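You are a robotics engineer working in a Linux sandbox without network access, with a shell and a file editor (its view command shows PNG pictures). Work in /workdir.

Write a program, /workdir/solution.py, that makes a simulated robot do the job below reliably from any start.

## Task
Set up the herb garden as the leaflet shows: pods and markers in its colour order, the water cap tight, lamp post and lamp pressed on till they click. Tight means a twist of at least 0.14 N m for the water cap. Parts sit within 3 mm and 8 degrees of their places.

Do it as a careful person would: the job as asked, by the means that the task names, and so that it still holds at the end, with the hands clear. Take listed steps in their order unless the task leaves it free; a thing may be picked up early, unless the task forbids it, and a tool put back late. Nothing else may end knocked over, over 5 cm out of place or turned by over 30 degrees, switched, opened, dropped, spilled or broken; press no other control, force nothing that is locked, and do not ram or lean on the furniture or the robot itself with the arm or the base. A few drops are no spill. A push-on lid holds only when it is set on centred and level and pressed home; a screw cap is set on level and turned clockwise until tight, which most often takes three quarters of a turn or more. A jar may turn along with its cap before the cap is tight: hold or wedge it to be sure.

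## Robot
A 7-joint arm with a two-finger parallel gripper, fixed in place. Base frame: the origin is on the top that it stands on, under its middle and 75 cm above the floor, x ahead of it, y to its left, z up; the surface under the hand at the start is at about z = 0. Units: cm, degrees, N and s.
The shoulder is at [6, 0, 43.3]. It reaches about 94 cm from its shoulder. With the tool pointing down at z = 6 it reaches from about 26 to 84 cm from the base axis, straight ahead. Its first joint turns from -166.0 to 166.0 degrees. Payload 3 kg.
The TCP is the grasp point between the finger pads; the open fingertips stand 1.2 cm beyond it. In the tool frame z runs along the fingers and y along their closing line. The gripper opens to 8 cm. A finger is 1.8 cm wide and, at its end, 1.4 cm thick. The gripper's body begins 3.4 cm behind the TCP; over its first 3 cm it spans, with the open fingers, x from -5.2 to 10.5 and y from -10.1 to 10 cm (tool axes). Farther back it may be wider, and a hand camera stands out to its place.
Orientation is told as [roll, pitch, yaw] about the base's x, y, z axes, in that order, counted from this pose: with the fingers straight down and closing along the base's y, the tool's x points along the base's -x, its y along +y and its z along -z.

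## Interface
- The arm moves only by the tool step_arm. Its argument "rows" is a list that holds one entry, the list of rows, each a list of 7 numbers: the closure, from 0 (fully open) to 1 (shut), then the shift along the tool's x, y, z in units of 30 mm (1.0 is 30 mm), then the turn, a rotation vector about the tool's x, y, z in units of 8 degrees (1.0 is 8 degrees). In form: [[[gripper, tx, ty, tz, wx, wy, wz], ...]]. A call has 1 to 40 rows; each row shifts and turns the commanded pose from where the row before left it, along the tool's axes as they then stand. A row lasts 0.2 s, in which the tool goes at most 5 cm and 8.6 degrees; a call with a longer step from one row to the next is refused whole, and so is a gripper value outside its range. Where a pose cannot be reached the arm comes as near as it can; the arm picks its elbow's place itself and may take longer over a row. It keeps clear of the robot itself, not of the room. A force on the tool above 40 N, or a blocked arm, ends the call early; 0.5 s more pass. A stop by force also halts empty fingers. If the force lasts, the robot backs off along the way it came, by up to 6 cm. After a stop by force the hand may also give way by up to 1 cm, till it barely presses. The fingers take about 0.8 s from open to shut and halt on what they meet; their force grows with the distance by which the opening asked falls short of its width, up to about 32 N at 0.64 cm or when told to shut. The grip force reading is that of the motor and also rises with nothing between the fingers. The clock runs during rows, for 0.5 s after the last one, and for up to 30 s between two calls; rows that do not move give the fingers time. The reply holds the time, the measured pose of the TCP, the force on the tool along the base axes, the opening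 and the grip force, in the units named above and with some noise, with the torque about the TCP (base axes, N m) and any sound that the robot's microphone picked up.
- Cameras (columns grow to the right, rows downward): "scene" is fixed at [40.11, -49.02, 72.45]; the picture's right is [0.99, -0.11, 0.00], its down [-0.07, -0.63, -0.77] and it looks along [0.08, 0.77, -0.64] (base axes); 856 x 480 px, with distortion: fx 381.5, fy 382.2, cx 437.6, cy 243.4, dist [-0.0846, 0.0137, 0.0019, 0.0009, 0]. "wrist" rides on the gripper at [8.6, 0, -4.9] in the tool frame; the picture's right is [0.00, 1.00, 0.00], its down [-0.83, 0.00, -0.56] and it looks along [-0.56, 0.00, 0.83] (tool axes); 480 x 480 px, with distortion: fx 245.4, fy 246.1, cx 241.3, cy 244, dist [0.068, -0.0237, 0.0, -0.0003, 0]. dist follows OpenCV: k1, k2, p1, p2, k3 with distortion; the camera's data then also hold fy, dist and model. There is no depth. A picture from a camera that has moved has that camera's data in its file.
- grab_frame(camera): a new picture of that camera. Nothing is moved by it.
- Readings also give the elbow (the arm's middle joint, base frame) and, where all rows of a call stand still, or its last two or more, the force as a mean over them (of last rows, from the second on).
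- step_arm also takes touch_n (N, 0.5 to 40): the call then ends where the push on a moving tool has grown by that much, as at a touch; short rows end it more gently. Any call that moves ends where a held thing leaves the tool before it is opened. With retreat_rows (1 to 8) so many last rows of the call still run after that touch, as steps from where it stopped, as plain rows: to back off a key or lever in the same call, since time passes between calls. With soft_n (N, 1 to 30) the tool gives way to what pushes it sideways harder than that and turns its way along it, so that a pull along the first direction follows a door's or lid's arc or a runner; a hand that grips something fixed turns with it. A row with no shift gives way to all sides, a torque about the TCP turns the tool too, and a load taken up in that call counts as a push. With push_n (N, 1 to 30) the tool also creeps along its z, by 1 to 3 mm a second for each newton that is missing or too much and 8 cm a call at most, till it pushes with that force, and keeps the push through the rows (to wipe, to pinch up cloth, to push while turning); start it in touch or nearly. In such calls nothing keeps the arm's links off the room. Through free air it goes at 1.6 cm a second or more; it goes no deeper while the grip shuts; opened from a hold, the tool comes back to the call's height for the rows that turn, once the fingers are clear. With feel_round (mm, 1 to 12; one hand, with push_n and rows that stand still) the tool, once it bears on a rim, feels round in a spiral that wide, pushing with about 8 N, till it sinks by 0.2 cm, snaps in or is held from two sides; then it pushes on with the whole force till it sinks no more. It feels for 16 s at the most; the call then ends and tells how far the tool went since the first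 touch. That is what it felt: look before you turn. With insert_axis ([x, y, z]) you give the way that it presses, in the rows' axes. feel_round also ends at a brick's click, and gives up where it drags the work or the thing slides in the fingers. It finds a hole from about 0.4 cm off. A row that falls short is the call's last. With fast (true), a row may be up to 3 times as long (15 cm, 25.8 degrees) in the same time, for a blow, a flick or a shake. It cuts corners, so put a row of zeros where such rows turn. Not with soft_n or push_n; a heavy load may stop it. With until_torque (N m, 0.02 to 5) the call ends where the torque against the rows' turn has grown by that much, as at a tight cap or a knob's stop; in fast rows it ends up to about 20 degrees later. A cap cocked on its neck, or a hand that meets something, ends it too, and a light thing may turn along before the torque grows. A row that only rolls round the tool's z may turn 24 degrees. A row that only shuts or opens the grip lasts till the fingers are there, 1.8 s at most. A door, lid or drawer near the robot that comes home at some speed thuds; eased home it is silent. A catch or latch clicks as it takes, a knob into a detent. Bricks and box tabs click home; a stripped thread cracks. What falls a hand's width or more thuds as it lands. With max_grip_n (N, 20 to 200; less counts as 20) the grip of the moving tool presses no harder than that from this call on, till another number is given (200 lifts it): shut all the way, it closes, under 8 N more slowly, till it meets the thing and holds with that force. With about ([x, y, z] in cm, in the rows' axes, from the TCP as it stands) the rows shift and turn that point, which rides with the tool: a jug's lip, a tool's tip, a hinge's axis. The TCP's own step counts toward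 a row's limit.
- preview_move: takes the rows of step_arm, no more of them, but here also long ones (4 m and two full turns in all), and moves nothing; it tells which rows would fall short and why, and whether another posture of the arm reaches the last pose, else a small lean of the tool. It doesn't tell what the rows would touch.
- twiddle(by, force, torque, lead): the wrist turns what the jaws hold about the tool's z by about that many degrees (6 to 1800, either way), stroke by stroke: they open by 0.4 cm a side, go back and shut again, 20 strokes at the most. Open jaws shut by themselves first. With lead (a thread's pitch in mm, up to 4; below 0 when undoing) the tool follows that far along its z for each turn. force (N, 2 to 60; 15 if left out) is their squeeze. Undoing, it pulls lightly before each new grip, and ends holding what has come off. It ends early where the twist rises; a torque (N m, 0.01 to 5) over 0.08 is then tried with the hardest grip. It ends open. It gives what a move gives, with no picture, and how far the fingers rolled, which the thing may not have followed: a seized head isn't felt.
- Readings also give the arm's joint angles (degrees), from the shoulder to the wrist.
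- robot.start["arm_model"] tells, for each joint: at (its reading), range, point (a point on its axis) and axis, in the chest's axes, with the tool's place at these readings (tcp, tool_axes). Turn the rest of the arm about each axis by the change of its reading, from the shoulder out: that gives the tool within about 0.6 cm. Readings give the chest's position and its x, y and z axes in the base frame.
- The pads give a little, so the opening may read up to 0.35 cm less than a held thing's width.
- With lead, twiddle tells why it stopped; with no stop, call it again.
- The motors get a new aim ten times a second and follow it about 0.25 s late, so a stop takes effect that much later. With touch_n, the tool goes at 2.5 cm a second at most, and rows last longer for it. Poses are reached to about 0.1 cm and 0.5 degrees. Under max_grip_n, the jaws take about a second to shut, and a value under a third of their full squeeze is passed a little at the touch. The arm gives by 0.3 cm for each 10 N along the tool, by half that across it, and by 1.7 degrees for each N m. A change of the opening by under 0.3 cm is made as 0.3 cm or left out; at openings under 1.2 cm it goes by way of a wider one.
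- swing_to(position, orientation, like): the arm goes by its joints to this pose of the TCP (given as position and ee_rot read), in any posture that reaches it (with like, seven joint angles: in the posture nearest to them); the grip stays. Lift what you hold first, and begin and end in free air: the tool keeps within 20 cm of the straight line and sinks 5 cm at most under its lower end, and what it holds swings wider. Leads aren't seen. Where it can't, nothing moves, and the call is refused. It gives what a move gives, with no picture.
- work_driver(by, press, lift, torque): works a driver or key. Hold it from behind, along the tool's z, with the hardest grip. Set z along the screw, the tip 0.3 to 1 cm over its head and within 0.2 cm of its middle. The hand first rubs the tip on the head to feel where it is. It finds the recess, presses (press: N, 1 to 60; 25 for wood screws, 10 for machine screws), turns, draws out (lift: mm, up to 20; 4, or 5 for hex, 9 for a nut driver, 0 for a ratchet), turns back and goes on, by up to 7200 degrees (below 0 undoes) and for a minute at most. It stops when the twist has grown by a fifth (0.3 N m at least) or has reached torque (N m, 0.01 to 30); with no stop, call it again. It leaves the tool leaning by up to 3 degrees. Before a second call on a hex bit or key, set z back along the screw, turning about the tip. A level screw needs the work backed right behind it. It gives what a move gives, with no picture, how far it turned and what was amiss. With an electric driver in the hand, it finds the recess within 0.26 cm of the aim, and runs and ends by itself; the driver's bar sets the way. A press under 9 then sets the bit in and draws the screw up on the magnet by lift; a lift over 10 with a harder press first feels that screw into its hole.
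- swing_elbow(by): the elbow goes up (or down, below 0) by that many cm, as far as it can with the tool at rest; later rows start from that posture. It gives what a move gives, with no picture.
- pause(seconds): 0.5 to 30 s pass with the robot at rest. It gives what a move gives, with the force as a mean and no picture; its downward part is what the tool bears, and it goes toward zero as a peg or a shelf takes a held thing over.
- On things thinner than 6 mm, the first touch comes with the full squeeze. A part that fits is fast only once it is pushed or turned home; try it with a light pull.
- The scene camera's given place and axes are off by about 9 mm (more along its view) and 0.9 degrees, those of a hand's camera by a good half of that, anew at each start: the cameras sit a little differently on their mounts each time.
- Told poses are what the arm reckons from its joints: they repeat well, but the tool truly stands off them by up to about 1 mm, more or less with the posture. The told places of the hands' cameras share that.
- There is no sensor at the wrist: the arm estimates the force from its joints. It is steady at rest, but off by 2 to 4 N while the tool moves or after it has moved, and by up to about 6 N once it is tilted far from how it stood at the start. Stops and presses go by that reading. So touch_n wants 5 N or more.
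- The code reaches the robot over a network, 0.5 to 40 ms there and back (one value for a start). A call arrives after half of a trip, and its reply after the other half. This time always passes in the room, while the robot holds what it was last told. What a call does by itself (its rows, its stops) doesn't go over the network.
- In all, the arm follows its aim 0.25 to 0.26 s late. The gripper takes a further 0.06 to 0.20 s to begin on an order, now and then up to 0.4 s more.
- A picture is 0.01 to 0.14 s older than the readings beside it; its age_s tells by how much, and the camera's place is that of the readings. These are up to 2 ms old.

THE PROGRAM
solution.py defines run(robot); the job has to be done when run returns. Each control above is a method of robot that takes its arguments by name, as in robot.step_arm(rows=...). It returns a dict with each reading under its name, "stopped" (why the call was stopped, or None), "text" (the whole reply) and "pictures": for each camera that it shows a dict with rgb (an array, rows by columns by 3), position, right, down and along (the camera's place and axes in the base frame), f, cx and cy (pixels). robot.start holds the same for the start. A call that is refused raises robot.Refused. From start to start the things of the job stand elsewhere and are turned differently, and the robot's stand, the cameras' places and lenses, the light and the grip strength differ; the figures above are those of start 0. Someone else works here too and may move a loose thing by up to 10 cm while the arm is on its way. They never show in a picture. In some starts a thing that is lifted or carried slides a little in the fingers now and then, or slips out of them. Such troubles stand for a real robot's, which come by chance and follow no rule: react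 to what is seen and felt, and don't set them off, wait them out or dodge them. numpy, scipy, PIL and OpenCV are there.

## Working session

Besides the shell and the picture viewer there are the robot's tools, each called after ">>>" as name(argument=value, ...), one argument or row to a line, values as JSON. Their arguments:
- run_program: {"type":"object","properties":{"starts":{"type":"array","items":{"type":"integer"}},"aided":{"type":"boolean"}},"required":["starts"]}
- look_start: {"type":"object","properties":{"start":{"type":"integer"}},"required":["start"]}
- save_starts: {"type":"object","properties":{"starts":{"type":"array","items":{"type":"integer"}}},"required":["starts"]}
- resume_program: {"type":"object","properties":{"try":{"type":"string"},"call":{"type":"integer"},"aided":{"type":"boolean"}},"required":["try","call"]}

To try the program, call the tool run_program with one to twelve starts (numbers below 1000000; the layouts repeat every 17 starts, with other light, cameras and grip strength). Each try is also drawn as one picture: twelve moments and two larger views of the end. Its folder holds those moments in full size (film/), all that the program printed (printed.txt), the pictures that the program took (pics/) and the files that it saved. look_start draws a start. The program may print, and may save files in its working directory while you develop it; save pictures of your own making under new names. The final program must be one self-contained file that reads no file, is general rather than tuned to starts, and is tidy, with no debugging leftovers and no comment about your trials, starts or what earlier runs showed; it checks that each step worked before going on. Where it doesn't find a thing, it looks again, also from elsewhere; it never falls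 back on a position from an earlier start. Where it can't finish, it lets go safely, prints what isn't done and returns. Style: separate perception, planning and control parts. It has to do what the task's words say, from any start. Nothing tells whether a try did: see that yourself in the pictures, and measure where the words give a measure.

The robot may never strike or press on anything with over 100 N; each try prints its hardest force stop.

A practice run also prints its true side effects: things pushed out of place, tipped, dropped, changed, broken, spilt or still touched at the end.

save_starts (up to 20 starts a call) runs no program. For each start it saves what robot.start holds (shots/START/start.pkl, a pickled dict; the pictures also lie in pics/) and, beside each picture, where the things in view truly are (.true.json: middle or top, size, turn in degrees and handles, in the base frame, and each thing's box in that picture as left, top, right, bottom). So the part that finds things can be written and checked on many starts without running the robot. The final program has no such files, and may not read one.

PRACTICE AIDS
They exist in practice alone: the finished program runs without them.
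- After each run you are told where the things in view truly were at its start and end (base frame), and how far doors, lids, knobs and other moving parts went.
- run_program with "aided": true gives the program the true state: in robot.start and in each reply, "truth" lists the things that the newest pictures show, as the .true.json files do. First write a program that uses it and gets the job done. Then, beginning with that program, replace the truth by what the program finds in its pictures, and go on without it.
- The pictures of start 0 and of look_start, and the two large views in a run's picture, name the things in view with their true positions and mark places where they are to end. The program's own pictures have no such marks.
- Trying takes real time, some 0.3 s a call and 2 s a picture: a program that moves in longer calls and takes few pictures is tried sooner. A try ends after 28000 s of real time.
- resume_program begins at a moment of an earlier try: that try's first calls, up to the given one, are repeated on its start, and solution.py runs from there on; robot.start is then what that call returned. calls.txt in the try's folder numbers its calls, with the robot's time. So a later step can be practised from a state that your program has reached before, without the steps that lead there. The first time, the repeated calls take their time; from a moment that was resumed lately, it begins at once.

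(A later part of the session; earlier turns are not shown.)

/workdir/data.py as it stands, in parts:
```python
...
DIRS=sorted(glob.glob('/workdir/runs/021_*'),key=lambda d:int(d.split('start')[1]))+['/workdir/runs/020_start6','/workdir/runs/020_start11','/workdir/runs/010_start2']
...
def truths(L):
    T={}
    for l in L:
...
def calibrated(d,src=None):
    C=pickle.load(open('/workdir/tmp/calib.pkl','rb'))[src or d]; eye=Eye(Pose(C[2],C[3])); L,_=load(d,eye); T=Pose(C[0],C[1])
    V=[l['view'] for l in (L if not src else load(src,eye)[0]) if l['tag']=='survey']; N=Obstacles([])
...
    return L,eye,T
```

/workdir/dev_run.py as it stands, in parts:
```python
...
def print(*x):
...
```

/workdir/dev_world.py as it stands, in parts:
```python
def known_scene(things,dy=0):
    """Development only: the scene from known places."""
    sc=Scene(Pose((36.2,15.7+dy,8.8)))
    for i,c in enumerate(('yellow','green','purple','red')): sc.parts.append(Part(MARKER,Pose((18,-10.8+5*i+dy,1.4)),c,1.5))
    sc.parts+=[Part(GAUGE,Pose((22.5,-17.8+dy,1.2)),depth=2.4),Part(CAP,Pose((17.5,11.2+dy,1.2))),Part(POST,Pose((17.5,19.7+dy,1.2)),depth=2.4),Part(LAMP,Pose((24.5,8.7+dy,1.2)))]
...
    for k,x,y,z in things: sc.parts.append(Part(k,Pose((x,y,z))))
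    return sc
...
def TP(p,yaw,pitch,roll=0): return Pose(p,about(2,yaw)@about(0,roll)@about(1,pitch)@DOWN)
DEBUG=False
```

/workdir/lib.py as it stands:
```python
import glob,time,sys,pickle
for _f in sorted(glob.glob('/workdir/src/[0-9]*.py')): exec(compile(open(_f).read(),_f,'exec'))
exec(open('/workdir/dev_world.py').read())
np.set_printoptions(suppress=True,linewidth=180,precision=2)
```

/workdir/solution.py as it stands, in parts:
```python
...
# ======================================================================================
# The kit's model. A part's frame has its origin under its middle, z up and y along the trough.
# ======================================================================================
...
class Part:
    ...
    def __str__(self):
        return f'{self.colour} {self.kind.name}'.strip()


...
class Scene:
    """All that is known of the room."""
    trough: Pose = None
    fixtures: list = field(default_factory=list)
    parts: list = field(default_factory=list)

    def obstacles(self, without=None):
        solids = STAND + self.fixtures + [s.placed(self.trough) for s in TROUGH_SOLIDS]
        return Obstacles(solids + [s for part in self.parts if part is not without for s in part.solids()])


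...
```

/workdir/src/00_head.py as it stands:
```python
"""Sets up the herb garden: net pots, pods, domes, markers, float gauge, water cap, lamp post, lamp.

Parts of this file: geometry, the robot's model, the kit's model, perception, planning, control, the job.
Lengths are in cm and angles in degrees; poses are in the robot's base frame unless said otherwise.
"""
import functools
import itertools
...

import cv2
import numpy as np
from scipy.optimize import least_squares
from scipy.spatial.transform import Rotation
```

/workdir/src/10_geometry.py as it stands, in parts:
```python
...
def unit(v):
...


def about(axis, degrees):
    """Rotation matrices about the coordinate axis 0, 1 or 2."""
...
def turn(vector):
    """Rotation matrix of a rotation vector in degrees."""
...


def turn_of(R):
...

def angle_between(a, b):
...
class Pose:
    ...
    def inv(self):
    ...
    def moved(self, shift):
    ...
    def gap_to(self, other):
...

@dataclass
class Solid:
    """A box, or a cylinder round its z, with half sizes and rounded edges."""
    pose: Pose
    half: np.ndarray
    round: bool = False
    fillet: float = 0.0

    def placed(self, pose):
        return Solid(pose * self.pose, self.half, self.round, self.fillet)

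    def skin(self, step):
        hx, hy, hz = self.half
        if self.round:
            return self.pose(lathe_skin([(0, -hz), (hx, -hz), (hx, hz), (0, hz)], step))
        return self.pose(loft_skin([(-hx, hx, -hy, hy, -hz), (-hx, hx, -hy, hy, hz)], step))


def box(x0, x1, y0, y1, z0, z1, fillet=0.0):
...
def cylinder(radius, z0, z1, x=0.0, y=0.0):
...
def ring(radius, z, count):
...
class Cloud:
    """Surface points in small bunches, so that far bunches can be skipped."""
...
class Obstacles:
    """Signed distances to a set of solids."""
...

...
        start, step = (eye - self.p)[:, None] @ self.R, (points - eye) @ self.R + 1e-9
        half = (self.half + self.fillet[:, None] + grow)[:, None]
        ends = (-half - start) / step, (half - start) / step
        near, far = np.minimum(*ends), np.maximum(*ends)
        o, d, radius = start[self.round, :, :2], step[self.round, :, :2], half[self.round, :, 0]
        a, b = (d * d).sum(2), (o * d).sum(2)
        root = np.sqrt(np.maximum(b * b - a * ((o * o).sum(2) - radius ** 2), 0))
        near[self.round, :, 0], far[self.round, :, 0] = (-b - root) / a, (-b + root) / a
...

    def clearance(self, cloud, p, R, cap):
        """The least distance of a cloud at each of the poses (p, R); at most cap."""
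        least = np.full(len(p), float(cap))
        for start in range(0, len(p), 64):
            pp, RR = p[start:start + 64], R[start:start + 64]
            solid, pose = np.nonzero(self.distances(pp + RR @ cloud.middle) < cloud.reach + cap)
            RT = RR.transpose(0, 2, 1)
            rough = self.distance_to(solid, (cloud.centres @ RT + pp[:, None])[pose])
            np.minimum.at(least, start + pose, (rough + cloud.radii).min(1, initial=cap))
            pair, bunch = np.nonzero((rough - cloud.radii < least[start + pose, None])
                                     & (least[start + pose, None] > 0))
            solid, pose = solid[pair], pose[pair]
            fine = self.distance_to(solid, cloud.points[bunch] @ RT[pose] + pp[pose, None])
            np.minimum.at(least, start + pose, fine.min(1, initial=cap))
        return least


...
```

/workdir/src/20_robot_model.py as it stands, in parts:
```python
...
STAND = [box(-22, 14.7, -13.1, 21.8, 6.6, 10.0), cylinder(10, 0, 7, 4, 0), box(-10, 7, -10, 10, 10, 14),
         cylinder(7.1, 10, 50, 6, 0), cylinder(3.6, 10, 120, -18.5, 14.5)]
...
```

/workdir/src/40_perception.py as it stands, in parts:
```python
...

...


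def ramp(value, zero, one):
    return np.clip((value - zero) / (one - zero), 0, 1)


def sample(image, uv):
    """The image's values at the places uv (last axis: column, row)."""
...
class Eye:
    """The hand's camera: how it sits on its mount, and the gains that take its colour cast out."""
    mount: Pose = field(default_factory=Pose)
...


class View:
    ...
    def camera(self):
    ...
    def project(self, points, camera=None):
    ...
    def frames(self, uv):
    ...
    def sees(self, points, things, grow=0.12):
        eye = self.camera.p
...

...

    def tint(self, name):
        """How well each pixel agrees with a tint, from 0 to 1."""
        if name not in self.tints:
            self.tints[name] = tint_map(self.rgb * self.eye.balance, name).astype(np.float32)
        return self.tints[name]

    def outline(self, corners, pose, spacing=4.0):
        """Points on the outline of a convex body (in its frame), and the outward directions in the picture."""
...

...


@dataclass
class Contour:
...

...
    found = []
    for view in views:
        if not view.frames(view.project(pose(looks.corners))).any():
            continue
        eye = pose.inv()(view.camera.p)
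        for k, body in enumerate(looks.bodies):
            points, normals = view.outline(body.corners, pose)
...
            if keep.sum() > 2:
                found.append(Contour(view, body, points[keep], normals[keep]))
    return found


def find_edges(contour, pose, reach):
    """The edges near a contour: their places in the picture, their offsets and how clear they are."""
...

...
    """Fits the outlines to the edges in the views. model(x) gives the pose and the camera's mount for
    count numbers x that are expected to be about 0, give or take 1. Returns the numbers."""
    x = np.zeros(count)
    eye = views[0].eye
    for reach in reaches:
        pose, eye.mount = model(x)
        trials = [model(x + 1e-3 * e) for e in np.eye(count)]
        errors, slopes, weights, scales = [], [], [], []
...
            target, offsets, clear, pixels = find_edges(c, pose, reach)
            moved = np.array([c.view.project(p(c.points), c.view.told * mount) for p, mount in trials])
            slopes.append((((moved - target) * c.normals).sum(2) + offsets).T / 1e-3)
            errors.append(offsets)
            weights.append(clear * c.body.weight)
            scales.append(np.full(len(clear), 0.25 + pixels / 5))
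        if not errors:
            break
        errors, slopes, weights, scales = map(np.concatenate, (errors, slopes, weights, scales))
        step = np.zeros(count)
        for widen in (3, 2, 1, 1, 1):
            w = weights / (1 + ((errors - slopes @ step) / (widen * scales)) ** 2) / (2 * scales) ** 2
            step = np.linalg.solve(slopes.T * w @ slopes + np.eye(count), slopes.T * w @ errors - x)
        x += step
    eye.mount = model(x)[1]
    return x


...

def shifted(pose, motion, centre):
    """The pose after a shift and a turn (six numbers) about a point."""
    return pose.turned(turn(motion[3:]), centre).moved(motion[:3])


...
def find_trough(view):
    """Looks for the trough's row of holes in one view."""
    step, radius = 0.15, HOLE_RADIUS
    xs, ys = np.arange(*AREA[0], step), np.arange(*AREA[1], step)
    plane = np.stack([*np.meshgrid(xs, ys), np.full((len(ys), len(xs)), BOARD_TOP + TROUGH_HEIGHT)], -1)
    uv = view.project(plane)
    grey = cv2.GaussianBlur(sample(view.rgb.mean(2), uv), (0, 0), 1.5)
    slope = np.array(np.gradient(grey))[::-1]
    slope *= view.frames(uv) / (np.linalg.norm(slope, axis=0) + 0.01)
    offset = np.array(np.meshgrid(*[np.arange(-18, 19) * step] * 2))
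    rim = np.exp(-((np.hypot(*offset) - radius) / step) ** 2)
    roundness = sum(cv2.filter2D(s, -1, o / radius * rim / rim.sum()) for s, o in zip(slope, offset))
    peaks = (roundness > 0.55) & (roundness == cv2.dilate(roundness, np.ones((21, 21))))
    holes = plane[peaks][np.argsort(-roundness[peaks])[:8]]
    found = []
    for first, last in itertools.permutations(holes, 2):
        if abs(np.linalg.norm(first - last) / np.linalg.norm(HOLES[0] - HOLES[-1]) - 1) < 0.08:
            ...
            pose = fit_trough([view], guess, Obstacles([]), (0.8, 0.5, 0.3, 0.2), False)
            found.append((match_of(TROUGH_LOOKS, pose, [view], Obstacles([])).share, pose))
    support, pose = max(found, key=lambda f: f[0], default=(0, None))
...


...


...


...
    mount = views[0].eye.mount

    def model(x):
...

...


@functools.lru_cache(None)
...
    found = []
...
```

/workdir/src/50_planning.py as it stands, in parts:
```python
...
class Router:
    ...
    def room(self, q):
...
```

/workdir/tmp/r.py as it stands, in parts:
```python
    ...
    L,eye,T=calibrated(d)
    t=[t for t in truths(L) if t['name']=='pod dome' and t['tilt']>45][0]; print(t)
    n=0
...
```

View /workdir/tmp/m.png

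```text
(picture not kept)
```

```bash
cd /workdir; cat > src/30_kit.py <<'E'


# ======================================================================================
# The kit's model. A part's frame has its origin under its middle, z up and y along the trough.
# ======================================================================================

@dataclass
class Body:
    """A convex piece of a thing as the camera sees it: sections (radius, z) or (half x, half y, z)."""
    sections: list
    tint: str = ''              # none: the part's own colour
    weight: float = 1.0         # how much its outline counts
    at: tuple = (0, 0, 0)

    def __post_init__(self):
        table = np.array(self.sections, float)
        self.corners = self.at + np.vstack([
            ring(s[0], s[1], 48) if len(s) == 2 else s * np.array([[1, 1, 1], [-1, 1, 1], [-1, -1, 1], [1, -1, 1]])
            for s in table])
        low, high = self.corners.min(0), self.corners.max(0)
        self.solid = Solid(Pose((low + high) / 2), (high - low) / 2, table.shape[1] == 2)


class Looks:
    """How a thing looks: its bodies, of which the first is the most telling."""

    def __init__(self, bodies, colour=''):
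        self.bodies = [replace(b, tint=b.tint or colour) for b in bodies]
        self.tint, self.anchor = self.bodies[0].tint, bodies[0].solid.pose.p
        self.corners = np.vstack([b.corners[::max(len(b.corners) // 16, 1)] for b in bodies])
        self.solids = Obstacles([b.solid for b in bodies])
        self.opaque = np.array([b.tint not in ('hole', 'glass') for b in self.bodies])

    def shows(self, k, eye, points):
        """Which points of a body's outline the other bodies neither hide nor blend with."""
        others = self.opaque & (np.arange(len(self.bodies)) != k)
        if not others.any():
            return np.ones(len(points), bool)
        alike = np.array([b.tint == self.bodies[k].tint != 'any' for b in self.bodies])
        entry = self.solids.entry(eye, points, -0.03)
        return (entry[others] > 1).all(0) & np.isinf(entry[others & alike]).all(0)


@dataclass(eq=False)
class Kind:
    name: str
    solids: list
    holds: list                 # the solids that the pads may press on
    bodies: list
    tilts: list                 # the ways in which it can rest on a top, as rotation vectors
    holder: float = 0.0         # how deep it stands in the holder that it comes in
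    skews: tuple = (0,)         # angles between the closing line and the faces' normal
    across: tuple = (0, 90)     # closing lines, counted from the part's y
    pitches: tuple = tuple(range(-90, 91, 5))
    spare: float = 0.7          # room between each open pad and the part

    def __post_init__(self):
        self.round = all(s.round for s in self.solids)
        self.height = max(s.pose.p[2] + s.half[2] for s in self.solids)
        self.cloud = Cloud(np.vstack([s.skin(0.5) for s in self.solids]))


@functools.lru_cache(None)
def looks_of(kind, colour):
    return Looks(kind.bodies, colour)


POT = Kind('net pot', [cylinder(1.9, 0, 4.4), cylinder(2.6, 4.4, 5.8)], [1],
           [Body([(2.6, 4.4), (2.6, 5.8)], 'black'), Body([(1.75, 0), (1.95, 4.4)], 'black', 0.7)],
           [0 * Y, 83 * Y, 180 * Y])
POD = Kind('pod', [cylinder(1.65, 0, 6.8)], [0],
           [Body([(1.65, 3.2), (1.65, 6.8)]), Body([(1.6, 0), (1.6, 3.2)], 'black', 0.2)],
           [0 * Y, 90 * Y, 180 * Y])
DOME = Kind('dome', [cylinder(2.2, 0, 4.4)], [0],
            [Body([(2.15, 4.15), (1.95, 4.4)], 'glass'), Body([(2.2, 0), (2.15, 4.15), (1.95, 4.4)], 'glass', 0.5)],
            [0 * Y, 90 * Y, 180 * Y])
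MARKER = Kind('marker', [box(-0.22, 0.22, -0.65, 0.65, 0, 1.7), box(-0.3, 0.3, -1.8, 1.8, 1.7, 4.0)], [1],
              [Body([(0.3, 1.8, 1.7), (0.3, 1.8, 4.0)]), Body([(0.22, 0.65, 0), (0.22, 0.65, 1.7)], weight=0.3)],
              [90 * Y], holder=1.5, skews=(0, -28, -24, -20, 20, 24, 28), pitches=tuple(range(-44, 61, 4)), spare=0.4)
GAUGE = Kind('float gauge', [cylinder(0.6, 0, 10)], [0], [Body([(0.55, 0), (0.55, 10)], 'orange')], [90 * Y], holder=2.4)
CAP = Kind('water cap', [cylinder(1.8, 0, 1.9)], [0], [Body([(1.8, 0), (1.8, 1.9)], 'blue')], [0 * Y, 90 * Y, 180 * Y])
POST = Kind('lamp post', [box(-0.75, 0.75, -1.25, 1.25, 0, 14.9), box(-0.5, 0.5, -1.0, 1.0, 14.9, 16.8)], [0],
            [Body([(0.45, 0.95, 16.7), (0.45, 0.95, 16.8)], 'white'), Body([(0.5, 1.0, 14.9), (0.5, 1.0, 16.7)], 'any'),
             Body([(0.75, 1.25, 2.9), (0.75, 1.25, 14.9)], 'any'), Body([(0.5, 1.0, 0), (0.5, 1.0, 2.9)], 'any', 0.5)],
            [90 * Y, 90 * X], holder=2.4, pitches=tuple(range(-90, 91, 10)))
LAMP = Kind('lamp', [box(-2, 2, -14, 14, 0, 1.4), box(-2, 2, -2.45, 2.45, 0, 2.7)], [1],
            [Body([(2, 14, 0), (2, 14, 1.4)], 'white'), Body([(2, 2.45, 1.4), (2, 2.45, 2.7)], 'any', 0.6)],
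            [0 * Y, 180 * Y, 90 * Y], pitches=tuple(range(-30, 46, 3)))
COLOURS = ('green', 'red', 'yellow', 'purple')

# The trough's frame has its origin in the middle of its top.
TROUGH_HEIGHT = 7.6
HOLE_RADIUS = 2.02
HOLES = [np.array([-0.2, 14.8 - 7.2 * k, 0]) for k in range(4)]
SLOTS = [hole - 4.7 * X for hole in HOLES]
SOCKET = np.array([4.6, 4.0, 0])
GAUGE_HOLE = np.array([4.0, -14.5, 0])
NECK = np.array([-2.4, -14.5, 1.3])
TROUGH_SOLIDS = [box(-6.5, 6.5, -19, 19, -TROUGH_HEIGHT, 0, fillet=0.4), cylinder(1.4, 0, NECK[2], *NECK[:2])]
TROUGH_LOOKS = Looks([Body([(HOLE_RADIUS, 0)], at=hole) for hole in HOLES] + [Body([(0.27, 0.715, 0)], at=slot) for slot in SLOTS]
                     + [Body([(0.61, 1.1, 0)], at=SOCKET), Body([(0.62, 0)], at=GAUGE_HOLE), Body([(0.98, 0)], at=NECK)], 'hole')

# The board under the trough and the leaflet that leans behind it, in the trough's frame.
BOARD_TOP = 1.2
BOARD = box(-23.2, 28.8, -38, 38, -TROUGH_HEIGHT - BOARD_TOP, -TROUGH_HEIGHT)
LEAFLET_FACE = Pose((8.8, 0, -TROUGH_HEIGHT), about(1, 36))
LEAFLET = box(-0.5, 4, -21.3, 21.3, 0, 33).placed(LEAFLET_FACE)
AREA = np.array([[-2.0, 60.0], [-33.0, 68.0]])      # where things are looked for
ROOM = [box(-60, 90, -120, 120, -5, 0), box(64, 90, -120, 120, 0, 150), box(-10, 26, -90, -34.5, 0, 25)]


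@dataclass(eq=False)
class Part:
    kind: Kind
    pose: Pose
    colour: str = ''
    depth: float = 0.0          # how deep it stands in a holder or in its place
    placed: bool = False

    @property
    def looks(self):
        return looks_of(self.kind, self.colour)

    @property
    def middle(self):
        return self.pose(self.kind.height / 2 * Z)

    @property
    def upright(self):
        return self.pose.R[2, 2] > 0.9

    def solids(self):
        return [s.placed(self.pose) for s in self.kind.solids]

    def holder(self):
        """The block in which it stands at first."""
        half_x, half_y = {MARKER: (1.5, 2.5), GAUGE: (1.7, 1.7), POST: (1.8, 2.3)}[self.kind]
        return box(-half_x, half_x, -half_y, half_y, -0.2, self.depth).placed(self.pose)

    def __str__(self):
        return f'{self.colour} {self.kind.name}'.strip()


@dataclass
class Scene:
    """All that is known of the room."""
    trough: Pose = None
    holders: list = field(default_factory=list)
    parts: list = field(default_factory=list)

    def fixed(self):
        kit = [s.placed(self.trough) for s in TROUGH_SOLIDS + [BOARD, LEAFLET]] if self.trough else []
        return STAND + ROOM + kit + self.holders

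    def obstacles(self, without=None):
        return Obstacles(self.fixed() + [s for part in self.parts if part is not without for s in part.solids()])

    def levels(self, xy, margin):
        """The heights of table, board and trough, and which of the places lie on each, give or take the margin."""
        points = np.c_[xy, np.full(len(xy), BOARD_TOP - 0.01)]
        on_board = abs(self.trough.inv()(points) - BOARD.pose.p)[:, :2] - BOARD.half[:2]
        on_trough = abs(self.trough.inv()(points))[:, :2] - TROUGH_SOLIDS[0].half[:2]
        on_board, on_trough = on_board.max(1), on_trough.max(1)
        return [(0.0, on_board > -margin), (BOARD_TOP, (on_board < margin) & (on_trough > -margin)),
                (BOARD_TOP + TROUGH_HEIGHT, on_trough < margin)]
E
sed -i 's/from dataclasses import dataclass, field/from dataclasses import dataclass, field, replace/' src/00_head.py
python3 - <<'E'
s=open('/workdir/src/10_geometry.py').read()
a=s.index('    def hide(self'); b=s.index('    def clearance(self')
s=s[:a]+'''    def entry(self, eye, points, grow=0.0):
        """Where the rays from the eye through the points enter each solid (1 is at the point); infinite if they miss."""
        start, step = (eye - self.p)[:, None] @ self.R, (points - eye) @ self.R + 1e-9
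        half = (self.half + self.fillet[:, None] + grow)[:, None]
        ends = (-half - start) / step, (half - start) / step
        near, far = np.minimum(*ends), np.maximum(*ends)
        o, d, radius = start[self.round, :, :2], step[self.round, :, :2], half[self.round, :, 0]
        a, b = (d * d).sum(2), (o * d).sum(2)
        root = np.sqrt(np.maximum(b * b - a * ((o * o).sum(2) - radius ** 2), 0))
        near[self.round, :, 0], far[self.round, :, 0] = (-b - root) / a, (-b + root) / a
        near = np.maximum(np.maximum(near[..., 0], near[..., 1]), np.maximum(near[..., 2], 0))
        return np.where(near < np.minimum(np.minimum(far[..., 0], far[..., 1]), far[..., 2]), near, np.inf)

'''+s[b:]
open('/workdir/src/10_geometry.py','w').write(s)

s=open('/workdir/src/40_perception.py').read()
s=s.replace('''        eye = self.camera.p
        return (self.frames(self.project(points)) & ~self.hand.hide(eye, points, 0.15).any(0)
                & ~things.hide(eye, points, grow).any(0))
''','''        eye = self.camera.p
        return (self.frames(self.project(points)) & (self.hand.entry(eye, points, 0.15) > 1).all(0)
                & (things.entry(eye, points, grow) > 1).all(0))

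    def depths(self, things, grow):
        """A coarse picture of how far each ray goes before it meets one of the things."""
        grid = np.stack(np.meshgrid(*[np.arange(COARSE / 2, n, COARSE) for n in self.size]), -1)
        matrix = np.array([[self.focal[0], 0, self.centre[0]], [0, self.focal[1], self.centre[1]], [0, 0, 1]])
        flat = cv2.undistortPoints(grid.reshape(-1, 1, 2), matrix, self.distortion)[:, 0]
        rays = self.camera(unit(np.c_[flat, np.ones(len(flat))]))
        return things.entry(self.camera.p, rays, grow).min(0, initial=999).reshape(grid.shape[:2])
''')
s=s.replace("tint_map(self.rgb, self.eye.white, name).astype(np.float32)","tint_map(self.rgb * self.eye.balance, name).astype(np.float32)")
s=s.replace('''how it sits on its mount, and the colour that it sees as white."""
    mount: Pose = field(default_factory=Pose)
    white: np.ndarray = None''','''how it sits on its mount, and the gains that take its colour cast out."""
    mount: Pose = field(default_factory=Pose)
    balance: np.ndarray = field(default_factory=lambda: np.ones(3, np.float32))''')
s=s.replace('''def ramp(value''','''COARSE = 5          # pixels to a cell of a depth picture
CELL = 0.6          # the size of the cells in which the work space is searched
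# For each colour: its hue, how far the hue may stray, and the least saturation and brightness.
HUES = {'red': (2, 9, 0.42, 0.2), 'orange': (19.5, 5.5, 0.66, 0.25), 'yellow': (50, 12, 0.52, 0.22),
        'green': (135, 35, 0.3, 0.1), 'blue': (226, 14, 0.3, 0.3), 'purple': (272, 22, 0.28, 0.16)}


def ramp(value''',1)
a=s.index('def tint_map'); b=s.index('@dataclass\nclass Contour')
s=s[:a]+'''def tint_map(rgb, name):
    hue, saturation, value = np.moveaxis(cv2.cvtColor(rgb, cv2.COLOR_RGB2HSV), 2, 0)
    blueness = (rgb[..., 2] - rgb[..., 0]) / (value + 0.1)
    if name in HUES:
        middle, stray, vivid, bright = HUES[name]
        return (ramp(abs((hue - middle + 180) % 360 - 180), 1.2 * stray, 0.7 * stray)
                * ramp(saturation, vivid - 0.08, vivid + 0.08) * ramp(value, 0.6 * bright, 1.2 * bright))
    if name == 'black':
        return ramp(np.log(value + 0.04), np.log(0.42), np.log(0.09))
    if name == 'glass':
        return ramp(blueness, -0.35, 0.16) * ramp(value, 0.15, 0.5) * ramp(saturation * (blueness > 0), 0.5, 0.35)
    if name == 'white':
        return ramp(value, 0.35, 0.75) * ramp(saturation + 0.2 * (blueness < 0), 0.5, 0.3)
    return 1 - value


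'''+s[b:]
s=s.replace('''def contours_of(looks, pose, views, things, spacing=4.0):''','''def contours_of(looks, pose, views, things, floor=-np.inf):''')
s=s.replace("looks.probes","looks.corners").replace("view.outline(body.corners, pose, spacing)","view.outline(body.corners, pose)")
s=s.replace("keep = view.sees(pose(points), things) & looks.shows(k, eye, points)","keep = view.sees(pose(points), things) & looks.shows(k, eye, points) & (pose(points)[:, 2] > floor)")
s=s.replace("def fit(looks, views, things, model, count, reaches):","def fit(looks, views, things, model, count, reaches, floor=-np.inf):")
s=s.replace('''        for c in contours_of(looks, pose, views, things):
            target''','''        for c in contours_of(looks, pose, views, things, floor):
            target''')
a=s.index('def support_of'); b=s.index('def shifted')
s=s[:a]+'''@dataclass
class Match:
    """How well a thing at some pose agrees with the pictures."""
    share: float                # of its visible outline that lies on edges
    hits: float                 # the number of such points
    views: int                  # in how many views most of what is visible does so


def match_of(looks, pose, views, things, floor=-np.inf):
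    hits, totals = np.zeros((2, len(views)))
    for c in contours_of(looks, pose, views, things, floor):
        _, offsets, clear, pixels = find_edges(c, pose, 0.1)
        hits[views.index(c.view)] += c.body.weight * (clear * ramp(abs(offsets) / pixels, 1.1, 0.5)).sum()
        totals[views.index(c.view)] += c.body.weight * len(clear)
    return Match(hits.sum() / (totals.sum() + 3), hits.sum(), int((hits > 0.4 * totals + 2).sum()))


'''+s[b:]
s=s.replace("support_of(TROUGH_LOOKS, pose, [view], Obstacles([]))[0]","match_of(TROUGH_LOOKS, pose, [view], Obstacles([])).share")
s+='''

def balance_of(views, trough):
    """The gains that make the trough's top grey."""
    points = trough([(x, y, 0) for x in (-3.3, 2.8) for y in range(-10, 17, 2)])
    white = np.median(np.vstack([sample(v.rgb, v.project(points))[v.sees(points, Obstacles([]))] for v in views]), 0)
    return (white.mean() / white).astype(np.float32)


def floor_of(part):
    return part.pose.p[2] + part.depth + 0.1 if part.depth else -np.inf


def fit_part(part, views, things, reaches, spread=None, frame=None):
    """The part moved to where its outlines fit best, and the match there. The spread tells how far it may shift
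    along and turn about the axes of the frame; without one it keeps resting as it does."""
    frame = frame or Pose(part.pose(part.looks.anchor))
    if spread is None:
        spread = (1, 1, 0, 0, 0, 0 if part.kind.round else 12) if abs(part.pose.R[2, 2]) > 0.99 else (1, 1, 0.15, 3, 3, 15)
    free = np.diag(spread)[np.flatnonzero(spread)]
    mount = views[0].eye.mount

    def model(x):
        motion = x @ free
        return shifted(part.pose, np.r_[frame.R @ motion[:3], frame.R @ motion[3:]], frame.p), mount

    pose = model(fit(part.looks, views, things, model, len(free), reaches, floor_of(part)))[0]
    return replace(part, pose=pose), match_of(part.looks, pose, views, things, floor_of(part))


@functools.lru_cache(None)
def rests_of(kind):
    """The ways in which a kind of part can rest with its anchor over the origin: the pose and the depth in a holder,
    points that then show the part's tint and points round them that don't."""
    looks = looks_of(kind, 'own')
    found = []
    for tilt, depth in [(tilt, 0.0) for tilt in kind.tilts] + [(0 * Y, kind.holder)] * (kind.holder > 0):
        R = turn(tilt)
        standing = abs(R[2, 2]) > 0.99
        corners = looks.corners @ R.T
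        pose = Pose(-(R @ looks.anchor) * [1, 1, 0] - (corners[:, 2].min() - 0.2 * (kind is MARKER and standing)) * Z, R)
        bodies = [b for b in looks.bodies if b.tint == looks.tint or not standing and b.tint == 'any']
        bodies = [b.solid.placed(pose) for b in (bodies[:1] if kind is DOME and standing else bodies)]
        low, high = pose(looks.corners).min(0) - 1.5, pose(looks.corners).max(0) + 1.5
        points = np.random.default_rng(0).uniform(low, high, (20000, 3))
        points = points[points[:, 2] > depth + 0.3]
        distance = Obstacles(bodies).distance(points)
        inner = points[distance < -0.15 * min(bodies[0].half)][:40]
        outer = points[(abs(distance - 1.0) < 0.2) & (points[:, 2] > inner[:, 2].mean())][:40]
        turns = [0] if standing and kind.round else range(0, 180 if standing else 360, 6 if kind in (LAMP, POST) else 15)
        found += [(Pose(R=about(2, yaw)) * pose, depth, inner @ about(2, yaw).T, outer @ about(2, yaw).T) for yaw in turns]
    return found


class Search:
    """Finds parts in views from several sides. Each cell of the space gets the share of the views in which it
    shows a tint; where these fit the shape of a resting part, the part's outlines are fitted to the pictures."""

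    def __init__(self, views, area=AREA):
        self.views = views
        self.low = np.r_[area[:, 0], 0.3]
        axes = [np.arange(a, b, CELL) for a, b in zip(self.low, np.r_[area[:, 1], 19.0])]
        cells = np.stack(np.meshgrid(*axes, indexing='ij'), -1)
        self.shape, cells = cells.shape[:3], cells.reshape(-1, 3)
        self.sights = []
        for view in views:
            uv = view.project(cells)
            inside = np.flatnonzero(view.frames(uv))
            column, row = (uv[inside] // COARSE).astype(int).T
            self.sights.append((inside, uv[inside].astype(np.float32), row * (view.size[0] // COARSE) + column,
                                np.linalg.norm(cells[inside] - view.camera.p, axis=1).astype(np.float32)))

    def votes(self, tint, scene):
        alike = [s for part in scene.parts for s in part.solids() if any(b.tint == tint for b in part.looks.bodies)]
        alike += [s.placed(scene.trough) for s in [LEAFLET] + TROUGH_SOLIDS * (tint == 'white')]
        alike += STAND * (tint in ('black', 'white', 'glass'))
        alike += [s for part in scene.parts for s in part.solids() if tint == 'glass' and part.kind is LAMP]
        things, alike = scene.obstacles(), Obstacles(alike)
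        total, count = np.zeros((2, np.prod(self.shape)), np.float32)
        for view, (inside, uv, ray, distance) in zip(self.views, self.sights):
            depth = np.minimum(view.depths(things, 0.0), view.depths(view.hand, 0.25))
            depth[view.depths(alike, 0.3) < depth + 0.5] = 0
            seen = distance < depth.ravel()[ray]
            total[inside] += seen * sample(ramp(view.tint(tint), 0.45, 0.8), uv)
            count[inside] += seen
        return (total / (count + 0.5)).reshape(self.shape)

    def guesses(self, kind, colour, scene):
        """Poses in which the part may rest, the likeliest first; a few for each spot."""
        looks = looks_of(kind, colour)
        votes = self.votes(looks.tint, scene)
        columns = np.argwhere(votes.max(2) > 0.4)
        xy = self.low[:2] + CELL * columns
        votes = np.pad(votes, 28)
        strides = np.array(votes.strides) // votes.itemsize
        found = []
        for level, valid in scene.levels(xy, 0.6):
            base = (columns[valid] + 28) @ strides[:2] + 28 * strides[2]
            for pose, depth, *points in rests_of(kind) if valid.any() else []:
                if depth and level != BOARD_TOP:
                    continue
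                inner, outer = [votes.ravel()[base[:, None] + np.rint((p + (level - self.low[2]) * Z) / CELL).astype(int) @ strides]
                                for p in points]
                score = inner.mean(1) - 0.8 * outer.mean(1)
                found += [(score[k], xy[valid][k], level, pose, depth) for k in np.argsort(-score)[:150] if score[k] > 0.12]
        spots = []
        for score, place, level, pose, depth in sorted(found, key=lambda f: -f[0])[:4000]:
            part = Part(kind, pose.moved(np.r_[place, level]), colour, depth)
            spot = next((s for s in spots if np.linalg.norm(s[0] - place) < 2.4), None)
            if spot is None:
                spots.append((place, [part], score))
            elif len(spot[1]) < 4 and score > 0.5 * spot[2] and not any(alike_rest(part, other) for other in spot[1]):
                spot[1].append(part)
        return [spot[1] for spot in spots]

    def find(self, kind, colour, count, scene):
        """Up to so many parts of a kind that are not yet in the scene."""
        things, found = scene.obstacles(), []
        for guesses in self.guesses(kind, colour, scene)[:count + 6]:
            if any(np.linalg.norm(guesses[0].middle - part.middle) < 3 for part, _ in found):
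                continue
            fits = [fit_part(guess, self.views, things, (0.7, 0.45, 0.25)) for guess in guesses]
            part, match = fit_part(max(fits, key=lambda f: f[1].share)[0], self.views, things, (0.25, 0.15, 0.1))
            if DEBUG: print('      ', part, part.middle, 'tilt %.0f' % angle_between(part.pose.R[:, 2], Z), match, [(round(f[1].share, 2), round(angle_between(f[0].pose.R[:, 2], Z))) for f in fits])
            if match.share > 0.4 and match.views > 1 and things.distance(part.middle) > -0.3:
                found.append((part, match))
            if sum(match.share > 0.62 for _, match in found) >= count:
                break
        best = []
        for part, _ in sorted(found, key=lambda f: -f[1].share):
            if len(best) < count and all(np.linalg.norm(part.middle - other.middle) > 3 for other in best):
                best.append(part)
        return best


def alike_rest(a, b):
    apart = angle_between(a.pose.R[:, 2], b.pose.R[:, 2]) if a.kind.round else a.pose.gap_to(b.pose)[1]
    return apart < 50 and abs(a.pose.p[2] - b.pose.p[2]) < 0.6
'''
open('/workdir/src/40_perception.py','w').write(s)

s=open('/workdir/dev_world.py').read()
a=s.index("    sc=Scene("); b=s.index("    for i,c in enumerate")
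s=s[:a]+"    sc=Scene(Pose((36.2,15.7+dy,8.8)))\n"+s[b:]
s=s.replace("    for k,x,y,z in things:","    sc.holders=[p.holder() for p in sc.parts if p.depth]\n    for k,x,y,z in things:")
s+="DEBUG=False\n"
open('/workdir/dev_world.py','w').write(s)
s=open('/workdir/data.py').read()
a=s.index("    P=T(np.array"); b=s.index("    return L,eye,T")
s=s[:a]+"    eye.balance=balance_of(V,T)\n"+s[b:]
open('/workdir/data.py','w').write(s)
E
cat > tmp/sv.py <<'E'
exec(open('data.py').read())
import os
DEBUG=bool(os.environ.get('D')); sel=os.environ.get('S','').split()
NAMES={'net pot':POT,'seed pod':POD,'pod dome':DOME}
for d in DIRS:
    if sel and d.split('start')[1] not in sel: continue
    L,eye,T=calibrated(d); V=[l['view'] for l in L if l['tag']=='survey']; dy=5*round((T.p[1]-15.65)/5); t=time.time()
    sc=Scene(T); S=Search(V); ts=[time.time()-t]
    for kind,colour,n in [(CAP,'',1),(GAUGE,'',1)]+[(k,c,1) for k in (POD,MARKER) for c in COLOURS]+[(LAMP,'',1),(POST,'',1),(DOME,'',4),(POT,'',4)]:
        t1=time.time(); F=S.find(kind,colour,n,sc); sc.parts+=F; sc.holders+=[p.holder() for p in F if p.depth]; ts.append(time.time()-t1)
        if len(F)<n: print('   MISSING',kind.name,colour,len(F))
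    tr=[(p.kind,p.middle,0) for p in known_scene([],dy-.02).parts]+[(NAMES[t['name']],np.array(t['centre']),t['tilt']) for t in truths(L) if t['name'] in NAMES]
    err={}
    for p in sc.parts:
        k,c,tilt=min([x for x in tr if x[0] is p.kind],key=lambda x:np.linalg.norm(x[1]-p.middle)); e=p.middle-c-(T.p-[36.2,15.68+dy,8.8]); a=angle_between(p.pose.R[:,2],Z)
        err.setdefault(p.kind.name,[]).append(np.linalg.norm(e))
        yaw=(turn_of(p.pose.R)[2]+90)%180-90
        if np.linalg.norm(e)>.25 or abs(a-tilt)>6 or (not p.kind.round and abs(yaw)>4): print('   OFF',p,p.middle,e,round(a),tilt,round(yaw,1))
        if p.kind is DOME and tilt>45: print('   dome axis',p.pose.R[:,2])
    print(d[-8:],'%.0fs'%(time.time()-t),{k:round(float(max(v)),2) for k,v in err.items()},np.round(ts,1) if DEBUG else '')
    pickle.dump([(p.kind.name,p.colour,p.depth,p.pose.p,p.pose.R) for p in sc.parts],open('tmp/parts_%s.pkl'%d.split('start')[1],'wb'))
E
D=1 S="6" timeout 500 python3 -c "exec(open('tmp/sv.py').read())" 2>&1 | sed 's/np.float64//g; s/\([0-9]\.[0-9][0-9]\)[0-9]*/\1/g'
```

```text
Traceback (most recent call last):
  File "<string>", line 1, in <module>
    exec(open('tmp/sv.py').read())
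    ~~~~^^^^^^^^^^^^^^^^^^^^^^^^^^
  File "<string>", line 10, in <module>
  File "/workdir/src/40_perception.py", line 369, in find
    for guesses in self.guesses(kind, colour, scene)[:count + 6]:
                   ~~~~~~~~~~~~^^^^^^^^^^^^^^^^^^^^^
  File "/workdir/src/40_perception.py", line 352, in guesses
    inner, outer = [votes.ravel()[base[:, None] + np.rint((p + (level - self.low[2]) * Z) / CELL).astype(int) @ strides]
                    ~~~~~~~~~~~~~^^^^^^^^^^^^^^^^^^^^^^^^^^^^^^^^^^^^^^^^^^^^^^^^^^^^^^^^^^^^^^^^^^^^^^^^^^^^^^^^^^^^^^^
IndexError: index 3182201 is out of bounds for axis 0 with size 3168000
       water cap [17.93 16.31  2.97] tilt 93 Match(share=(0.43), hits=(59.91), views=2) [((0.39), 90), ((0.41), 88), ((0.44), 91), ((0.44), 89)]
       water cap [  5.75 -17.77   1.79] tilt 89 Match(share=(0.26), hits=(7.60), views=0) [((0.22), 90), ((0.23), 90), ((0.22), 90), ((0.05), 0)]
       water cap [  7.96 -17.79   1.79] tilt 91 Match(share=(0.26), hits=(7.53), views=0) [((0.07), 90), ((0.26), 91), ((0.1), 0), ((0.1), 180)]
       water cap [  2.58 -18.42   1.8 ] tilt 89 Match(share=(0.08), hits=(2.59), views=0) [((0.04), 0), ((0.04), 180), ((0.07), 90), ((0.02), 90)]
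       water cap [ 18.51 -17.37   1.8 ] tilt 90 Match(share=(0.23), hits=(6.72), views=0) [((0.05), 90), ((0.24), 90), ((0.15), 0), ((0.15), 180)]
       float gauge [ 22.47 -12.71   6.2 ] tilt 0 Match(share=(0.91), hits=(43.74), views=3) [((0.91), 0)]
       green pod [14.9  34.63  4.6 ] tilt 0 Match(share=(0.76), hits=(113.58), views=4) [((0.72), 0), ((0.17), 90), ((0.48), 0), ((0.2), 90)]
       red pod [24.01 32.3   4.6 ] tilt 0 Match(share=(0.82), hits=(102.56), views=4) [((0.83), 0), ((0.19), 90), ((0.44), 180), ((0.31), 90)]
       yellow pod [17.75 -5.87  4.6 ] tilt 180 Match(share=(0.21), hits=(14.29), views=0) [((0.19), 180), ((0.14), 90), ((0.13), 90), ((0.06), 90)]
       yellow pod [ 7.99 34.95  3.4 ] tilt 0 Match(share=(0.77), hits=(84.39), views=3) [((0.76), 0), ((0.12), 90), ((0.18), 90), ((0.16), 89)]
       purple pod [ 7.25 44.46  1.65] tilt 93 Match(share=(0.71), hits=(56.07), views=3) [((0.25), 89), ((0.67), 92), ((0.33), 180), ((0.23), 90)]
       green marker [18.   -0.79  3.4 ] tilt 0 Match(share=(0.82), hits=(71.38), views=4) [((0.44), 0), ((0.81), 0)]
       red marker [18.   9.2  3.4] tilt 0 Match(share=(0.81), hits=(97.57), views=4) [((0.81), 0), ((0.82), 0), ((0.17), 90), ((0.08), 90)]
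       yellow marker [17.98 -5.78  3.4 ] tilt 0 Match(share=(0.88), hits=(67.23), views=3) [((0.88), 0), ((0.88), 0), ((0.12), 90), ((0.07), 90)]
       purple marker [18.    4.19  3.4 ] tilt 0 Match(share=(0.85), hits=(72.45), views=4) [((0.86), 0), ((0.79), 0), ((0.09), 90), ((0.08), 90)]
       lamp [24.52 13.74  2.55] tilt 0 Match(share=(0.81), hits=(426.81), views=7) [((0.37), 180), ((0.14), 92), ((0.3), 89), ((0.81), 0)]
```

```bash
cd /workdir; python3 - <<'E'
s=open('/workdir/src/40_perception.py').read()
a=s.index("        votes = np.pad(votes, 28)"); b=s.index("    def find(self")
s=s[:a]+'''        votes = np.pad(votes, PAD)
        strides = np.array(votes.strides) // votes.itemsize
        found = []
        for level, valid in scene.levels(xy, 0.6):
            base = (columns[valid] + PAD) @ strides[:2] + PAD * strides[2]
            for pose, depth, *points in rests_of(kind) if valid.any() else []:
                if depth and level != BOARD_TOP:
                    continue
                inner, outer = [votes.take(base[:, None] + np.rint((p + (level - self.low[2]) * Z) / CELL).astype(int) @ strides)
                                for p in points]
                score = inner.mean(1) - 0.6 * outer.mean(1)
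                found += [(score[k], xy[valid][k], level, pose, depth) for k in np.argsort(-score)[:250] if score[k] > 0.1]
        places, spots = np.zeros((0, 2)), []
        for score, place, level, pose, depth in sorted(found, key=lambda f: -f[0]):
            near = np.flatnonzero(np.hypot(*(places - place).T) < 2.4)
            if not len(near):
                places, near = np.vstack([places, place]), [len(spots)]
                spots.append({})
            rivals = spots[near[0]].setdefault((level, round(pose.R[2, 2], 1), round(pose.R[2, 1], 1)), [])
            if len(rivals) < (1 if abs(pose.R[2, 2]) > 0.99 and kind.round else 3):
                if all((pose.R * other.pose.R).sum() < 2.6 for _, other in rivals):
                    rivals.append((score, Part(kind, pose.moved(np.r_[place, level]), colour, depth)))
        spots = [sorted(sum(spot.values(), []), key=lambda f: -f[0]) for spot in spots]
        return [[part for score, part in spot if score > 0.35 * spot[0][0]] for spot in spots]

'''+s[b:]
s=s[:s.index("\n\ndef alike_rest")]
s=s.replace("CELL = 0.6  ","PAD = 34\nCELL = 0.6  ")
s=s.replace("""            fits = [fit_part(guess, self.views, things, (0.7, 0.45, 0.25)) for guess in guesses]
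""","""            fits = []
            for guess in sorted(guesses, key=lambda g: not g.upright):
                fits.append(fit_part(guess, self.views, things, (0.7, 0.45, 0.25)))
                if fits[-1][1].share > 0.7 and guess.upright:
                    break
""")
open('/workdir/src/40_perception.py','w').write(s)
E
cat > sv.sh <<'E'
#!/bin/bash
timeout 560 python3 -c "exec(open('tmp/sv.py').read())" 2>&1 | sed 's/np.float64//g; s/\([0-9]\.[0-9][0-9]\)[0-9]*/\1/g; s/[()]//g'
E
chmod +x sv.sh; D=1 S="6" ./sv.sh
```

```text
/workdir/src/40_perception.py:300: RuntimeWarning: Mean of empty slice.
  outer = points[absdistance - 1.0 < 0.2 & points[:, 2] > inner[:, 2].mean][:40]
numpy/_core/_methods.py:144: RuntimeWarning: invalid value encountered in scalar divide
  ret = ret.dtype.typeret / rcount
/workdir/src/40_perception.py:355: RuntimeWarning: Mean of empty slice.
  score = inner.mean1 - 0.6 * outer.mean1
numpy/_core/_methods.py:136: RuntimeWarning: invalid value encountered in divide
  ret = um.true_divide
       water cap [17.63 16.22  2.15] tilt 0 Matchshare=0.74, hits=67.83, views=5 [0.75, 0]
       float gauge [ 22.47 -12.71   6.2 ] tilt 0 Matchshare=0.91, hits=43.74, views=3 [0.91, 0]
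       green pod [14.94 34.61  4.6 ] tilt 0 Matchshare=0.76, hits=113.68, views=4 [0.77, 0]
       red pod [24.01 32.3   4.6 ] tilt 0 Matchshare=0.82, hits=102.56, views=4 [0.83, 0]
       yellow pod [ 7.99 34.95  3.4 ] tilt 0 Matchshare=0.77, hits=85.56, views=3 [0.76, 0]
       purple pod [ 7.25 44.46  1.65] tilt 93 Matchshare=0.71, hits=56.07, views=3 [0.19, 0, 0.25, 89, 0.67, 92, 0.33, 180, 0.13, 90]
       green marker [18.   -0.79  3.4 ] tilt 0 Matchshare=0.82, hits=71.38, views=4 [0.44, 0, 0.81, 0]
       red marker [18.   9.2  3.4] tilt 0 Matchshare=0.81, hits=97.68, views=4 [0.81, 0]
       yellow marker [17.97 -5.78  3.4 ] tilt 0 Matchshare=0.88, hits=67.45, views=4 [0.88, 0]
       purple marker [18.    4.19  3.4 ] tilt 0 Matchshare=0.85, hits=72.45, views=4 [0.86, 0]
       lamp [24.52 13.74  2.55] tilt 0 Matchshare=0.81, hits=426.81, views=7 [0.81, 0]
       lamp post [ 29.12 -15.47   9.6 ] tilt 0 Matchshare=0.37, hits=41.33, views=0 [0.24, 0, 0.18, 0, 0.37, 0, 0.08, 91, 0.17, 91, 0.24, 90, 0.11, 90]
       lamp post [ 45.32 -12.34   2.79] tilt 92 Matchshare=0.15, hits=54.44, views=0 [0.12, 0, 0.12, 0, 0.12, 0, 0.15, 92, 0.09, 92, 0.06, 90]
       lamp post [ 41.5  -12.23   9.6 ] tilt 0 Matchshare=0.17, hits=41.23, views=0 [0.17, 0, 0.15, 0, 0.14, 0, 0.16, 91, 0.15, 90, 0.15, 91, 0.15, 91]
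       lamp post [ 29.46 -14.27   2.54] tilt 90 Matchshare=0.16, hits=37.74, views=0 [0.1, 0, 0.13, 0, 0.1, 0, 0.13, 91, 0.13, 91, 0.12, 94]
       lamp post [ 7.5  52.6   2.69] tilt 92 Matchshare=0.13, hits=13.46, views=0 [0.02, 0, 0.02, 0, 0.03, 0, 0.03, 90, 0.09, 90, 0.04, 90, 0.14, 90, 0.02, 90, 0.02, 90]
       lamp post [ 6.13 52.52  2.46] tilt 90 Matchshare=0.13, hits=12.51, views=0 [0.01, 0, 0.03, 0, 0.03, 0, 0.09, 90, 0.03, 90, 0.14, 90, 0.04, 90, 0.02, 91, 0.04, 90]
       lamp post [ 6.54 50.96  1.36] tilt 90 Matchshare=0.25, hits=21.31, views=0 [0.18, 0, 0.18, 0, 0.22, 0, 0.13, 90, 0.09, 90, 0.07, 90, 0.04, 90, 0.22, 90, 0.2, 91, 0.09, 90]
   MISSING lamp post  0
       dome [32.06 -6.02  3.4 ] tilt 0 Matchshare=0.92, hits=190.79, views=5 [0.93, 0]
       dome [40.99 -7.55  3.4 ] tilt 0 Matchshare=0.89, hits=161.85, views=5 [0.89, 0]
       dome [ 48.57 -14.45   3.4 ] tilt 0 Matchshare=0.91, hits=151.17, views=4 [0.92, 0]
   MISSING dome  3
       net pot [39.45 45.94  4.1 ] tilt 0 Matchshare=0.75, hits=75.46, views=4 [0.75, 0]
       net pot [39.47 54.12  4.1 ] tilt 0 Matchshare=0.87, hits=57.52, views=2 [0.88, 0]
       net pot [25.89 47.23  4.1 ] tilt 180 Matchshare=0.41, hits=19.91, views=1 [0.25, 0, 0.43, 83, 0.45, 180, 0.22, 82, 0.18, 83]
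       net pot [26.28 46.4   4.1 ] tilt 0 Matchshare=0.83, hits=59.88, views=3 [0.84, 0]
   MISSING net pot  3
0_start6 18s {'water cap': 0.24, 'float gauge': 0.23, 'pod': 0.12, 'marker': 0.17, 'lamp': 0.19, 'dome': 0.2, 'net pot': 0.06} [0.9 0.4 0.3 0.5 0.5 0.3 0.4 0.3 0.3 0.3 0.3 5.8 5.5 1.1 1.1]
```

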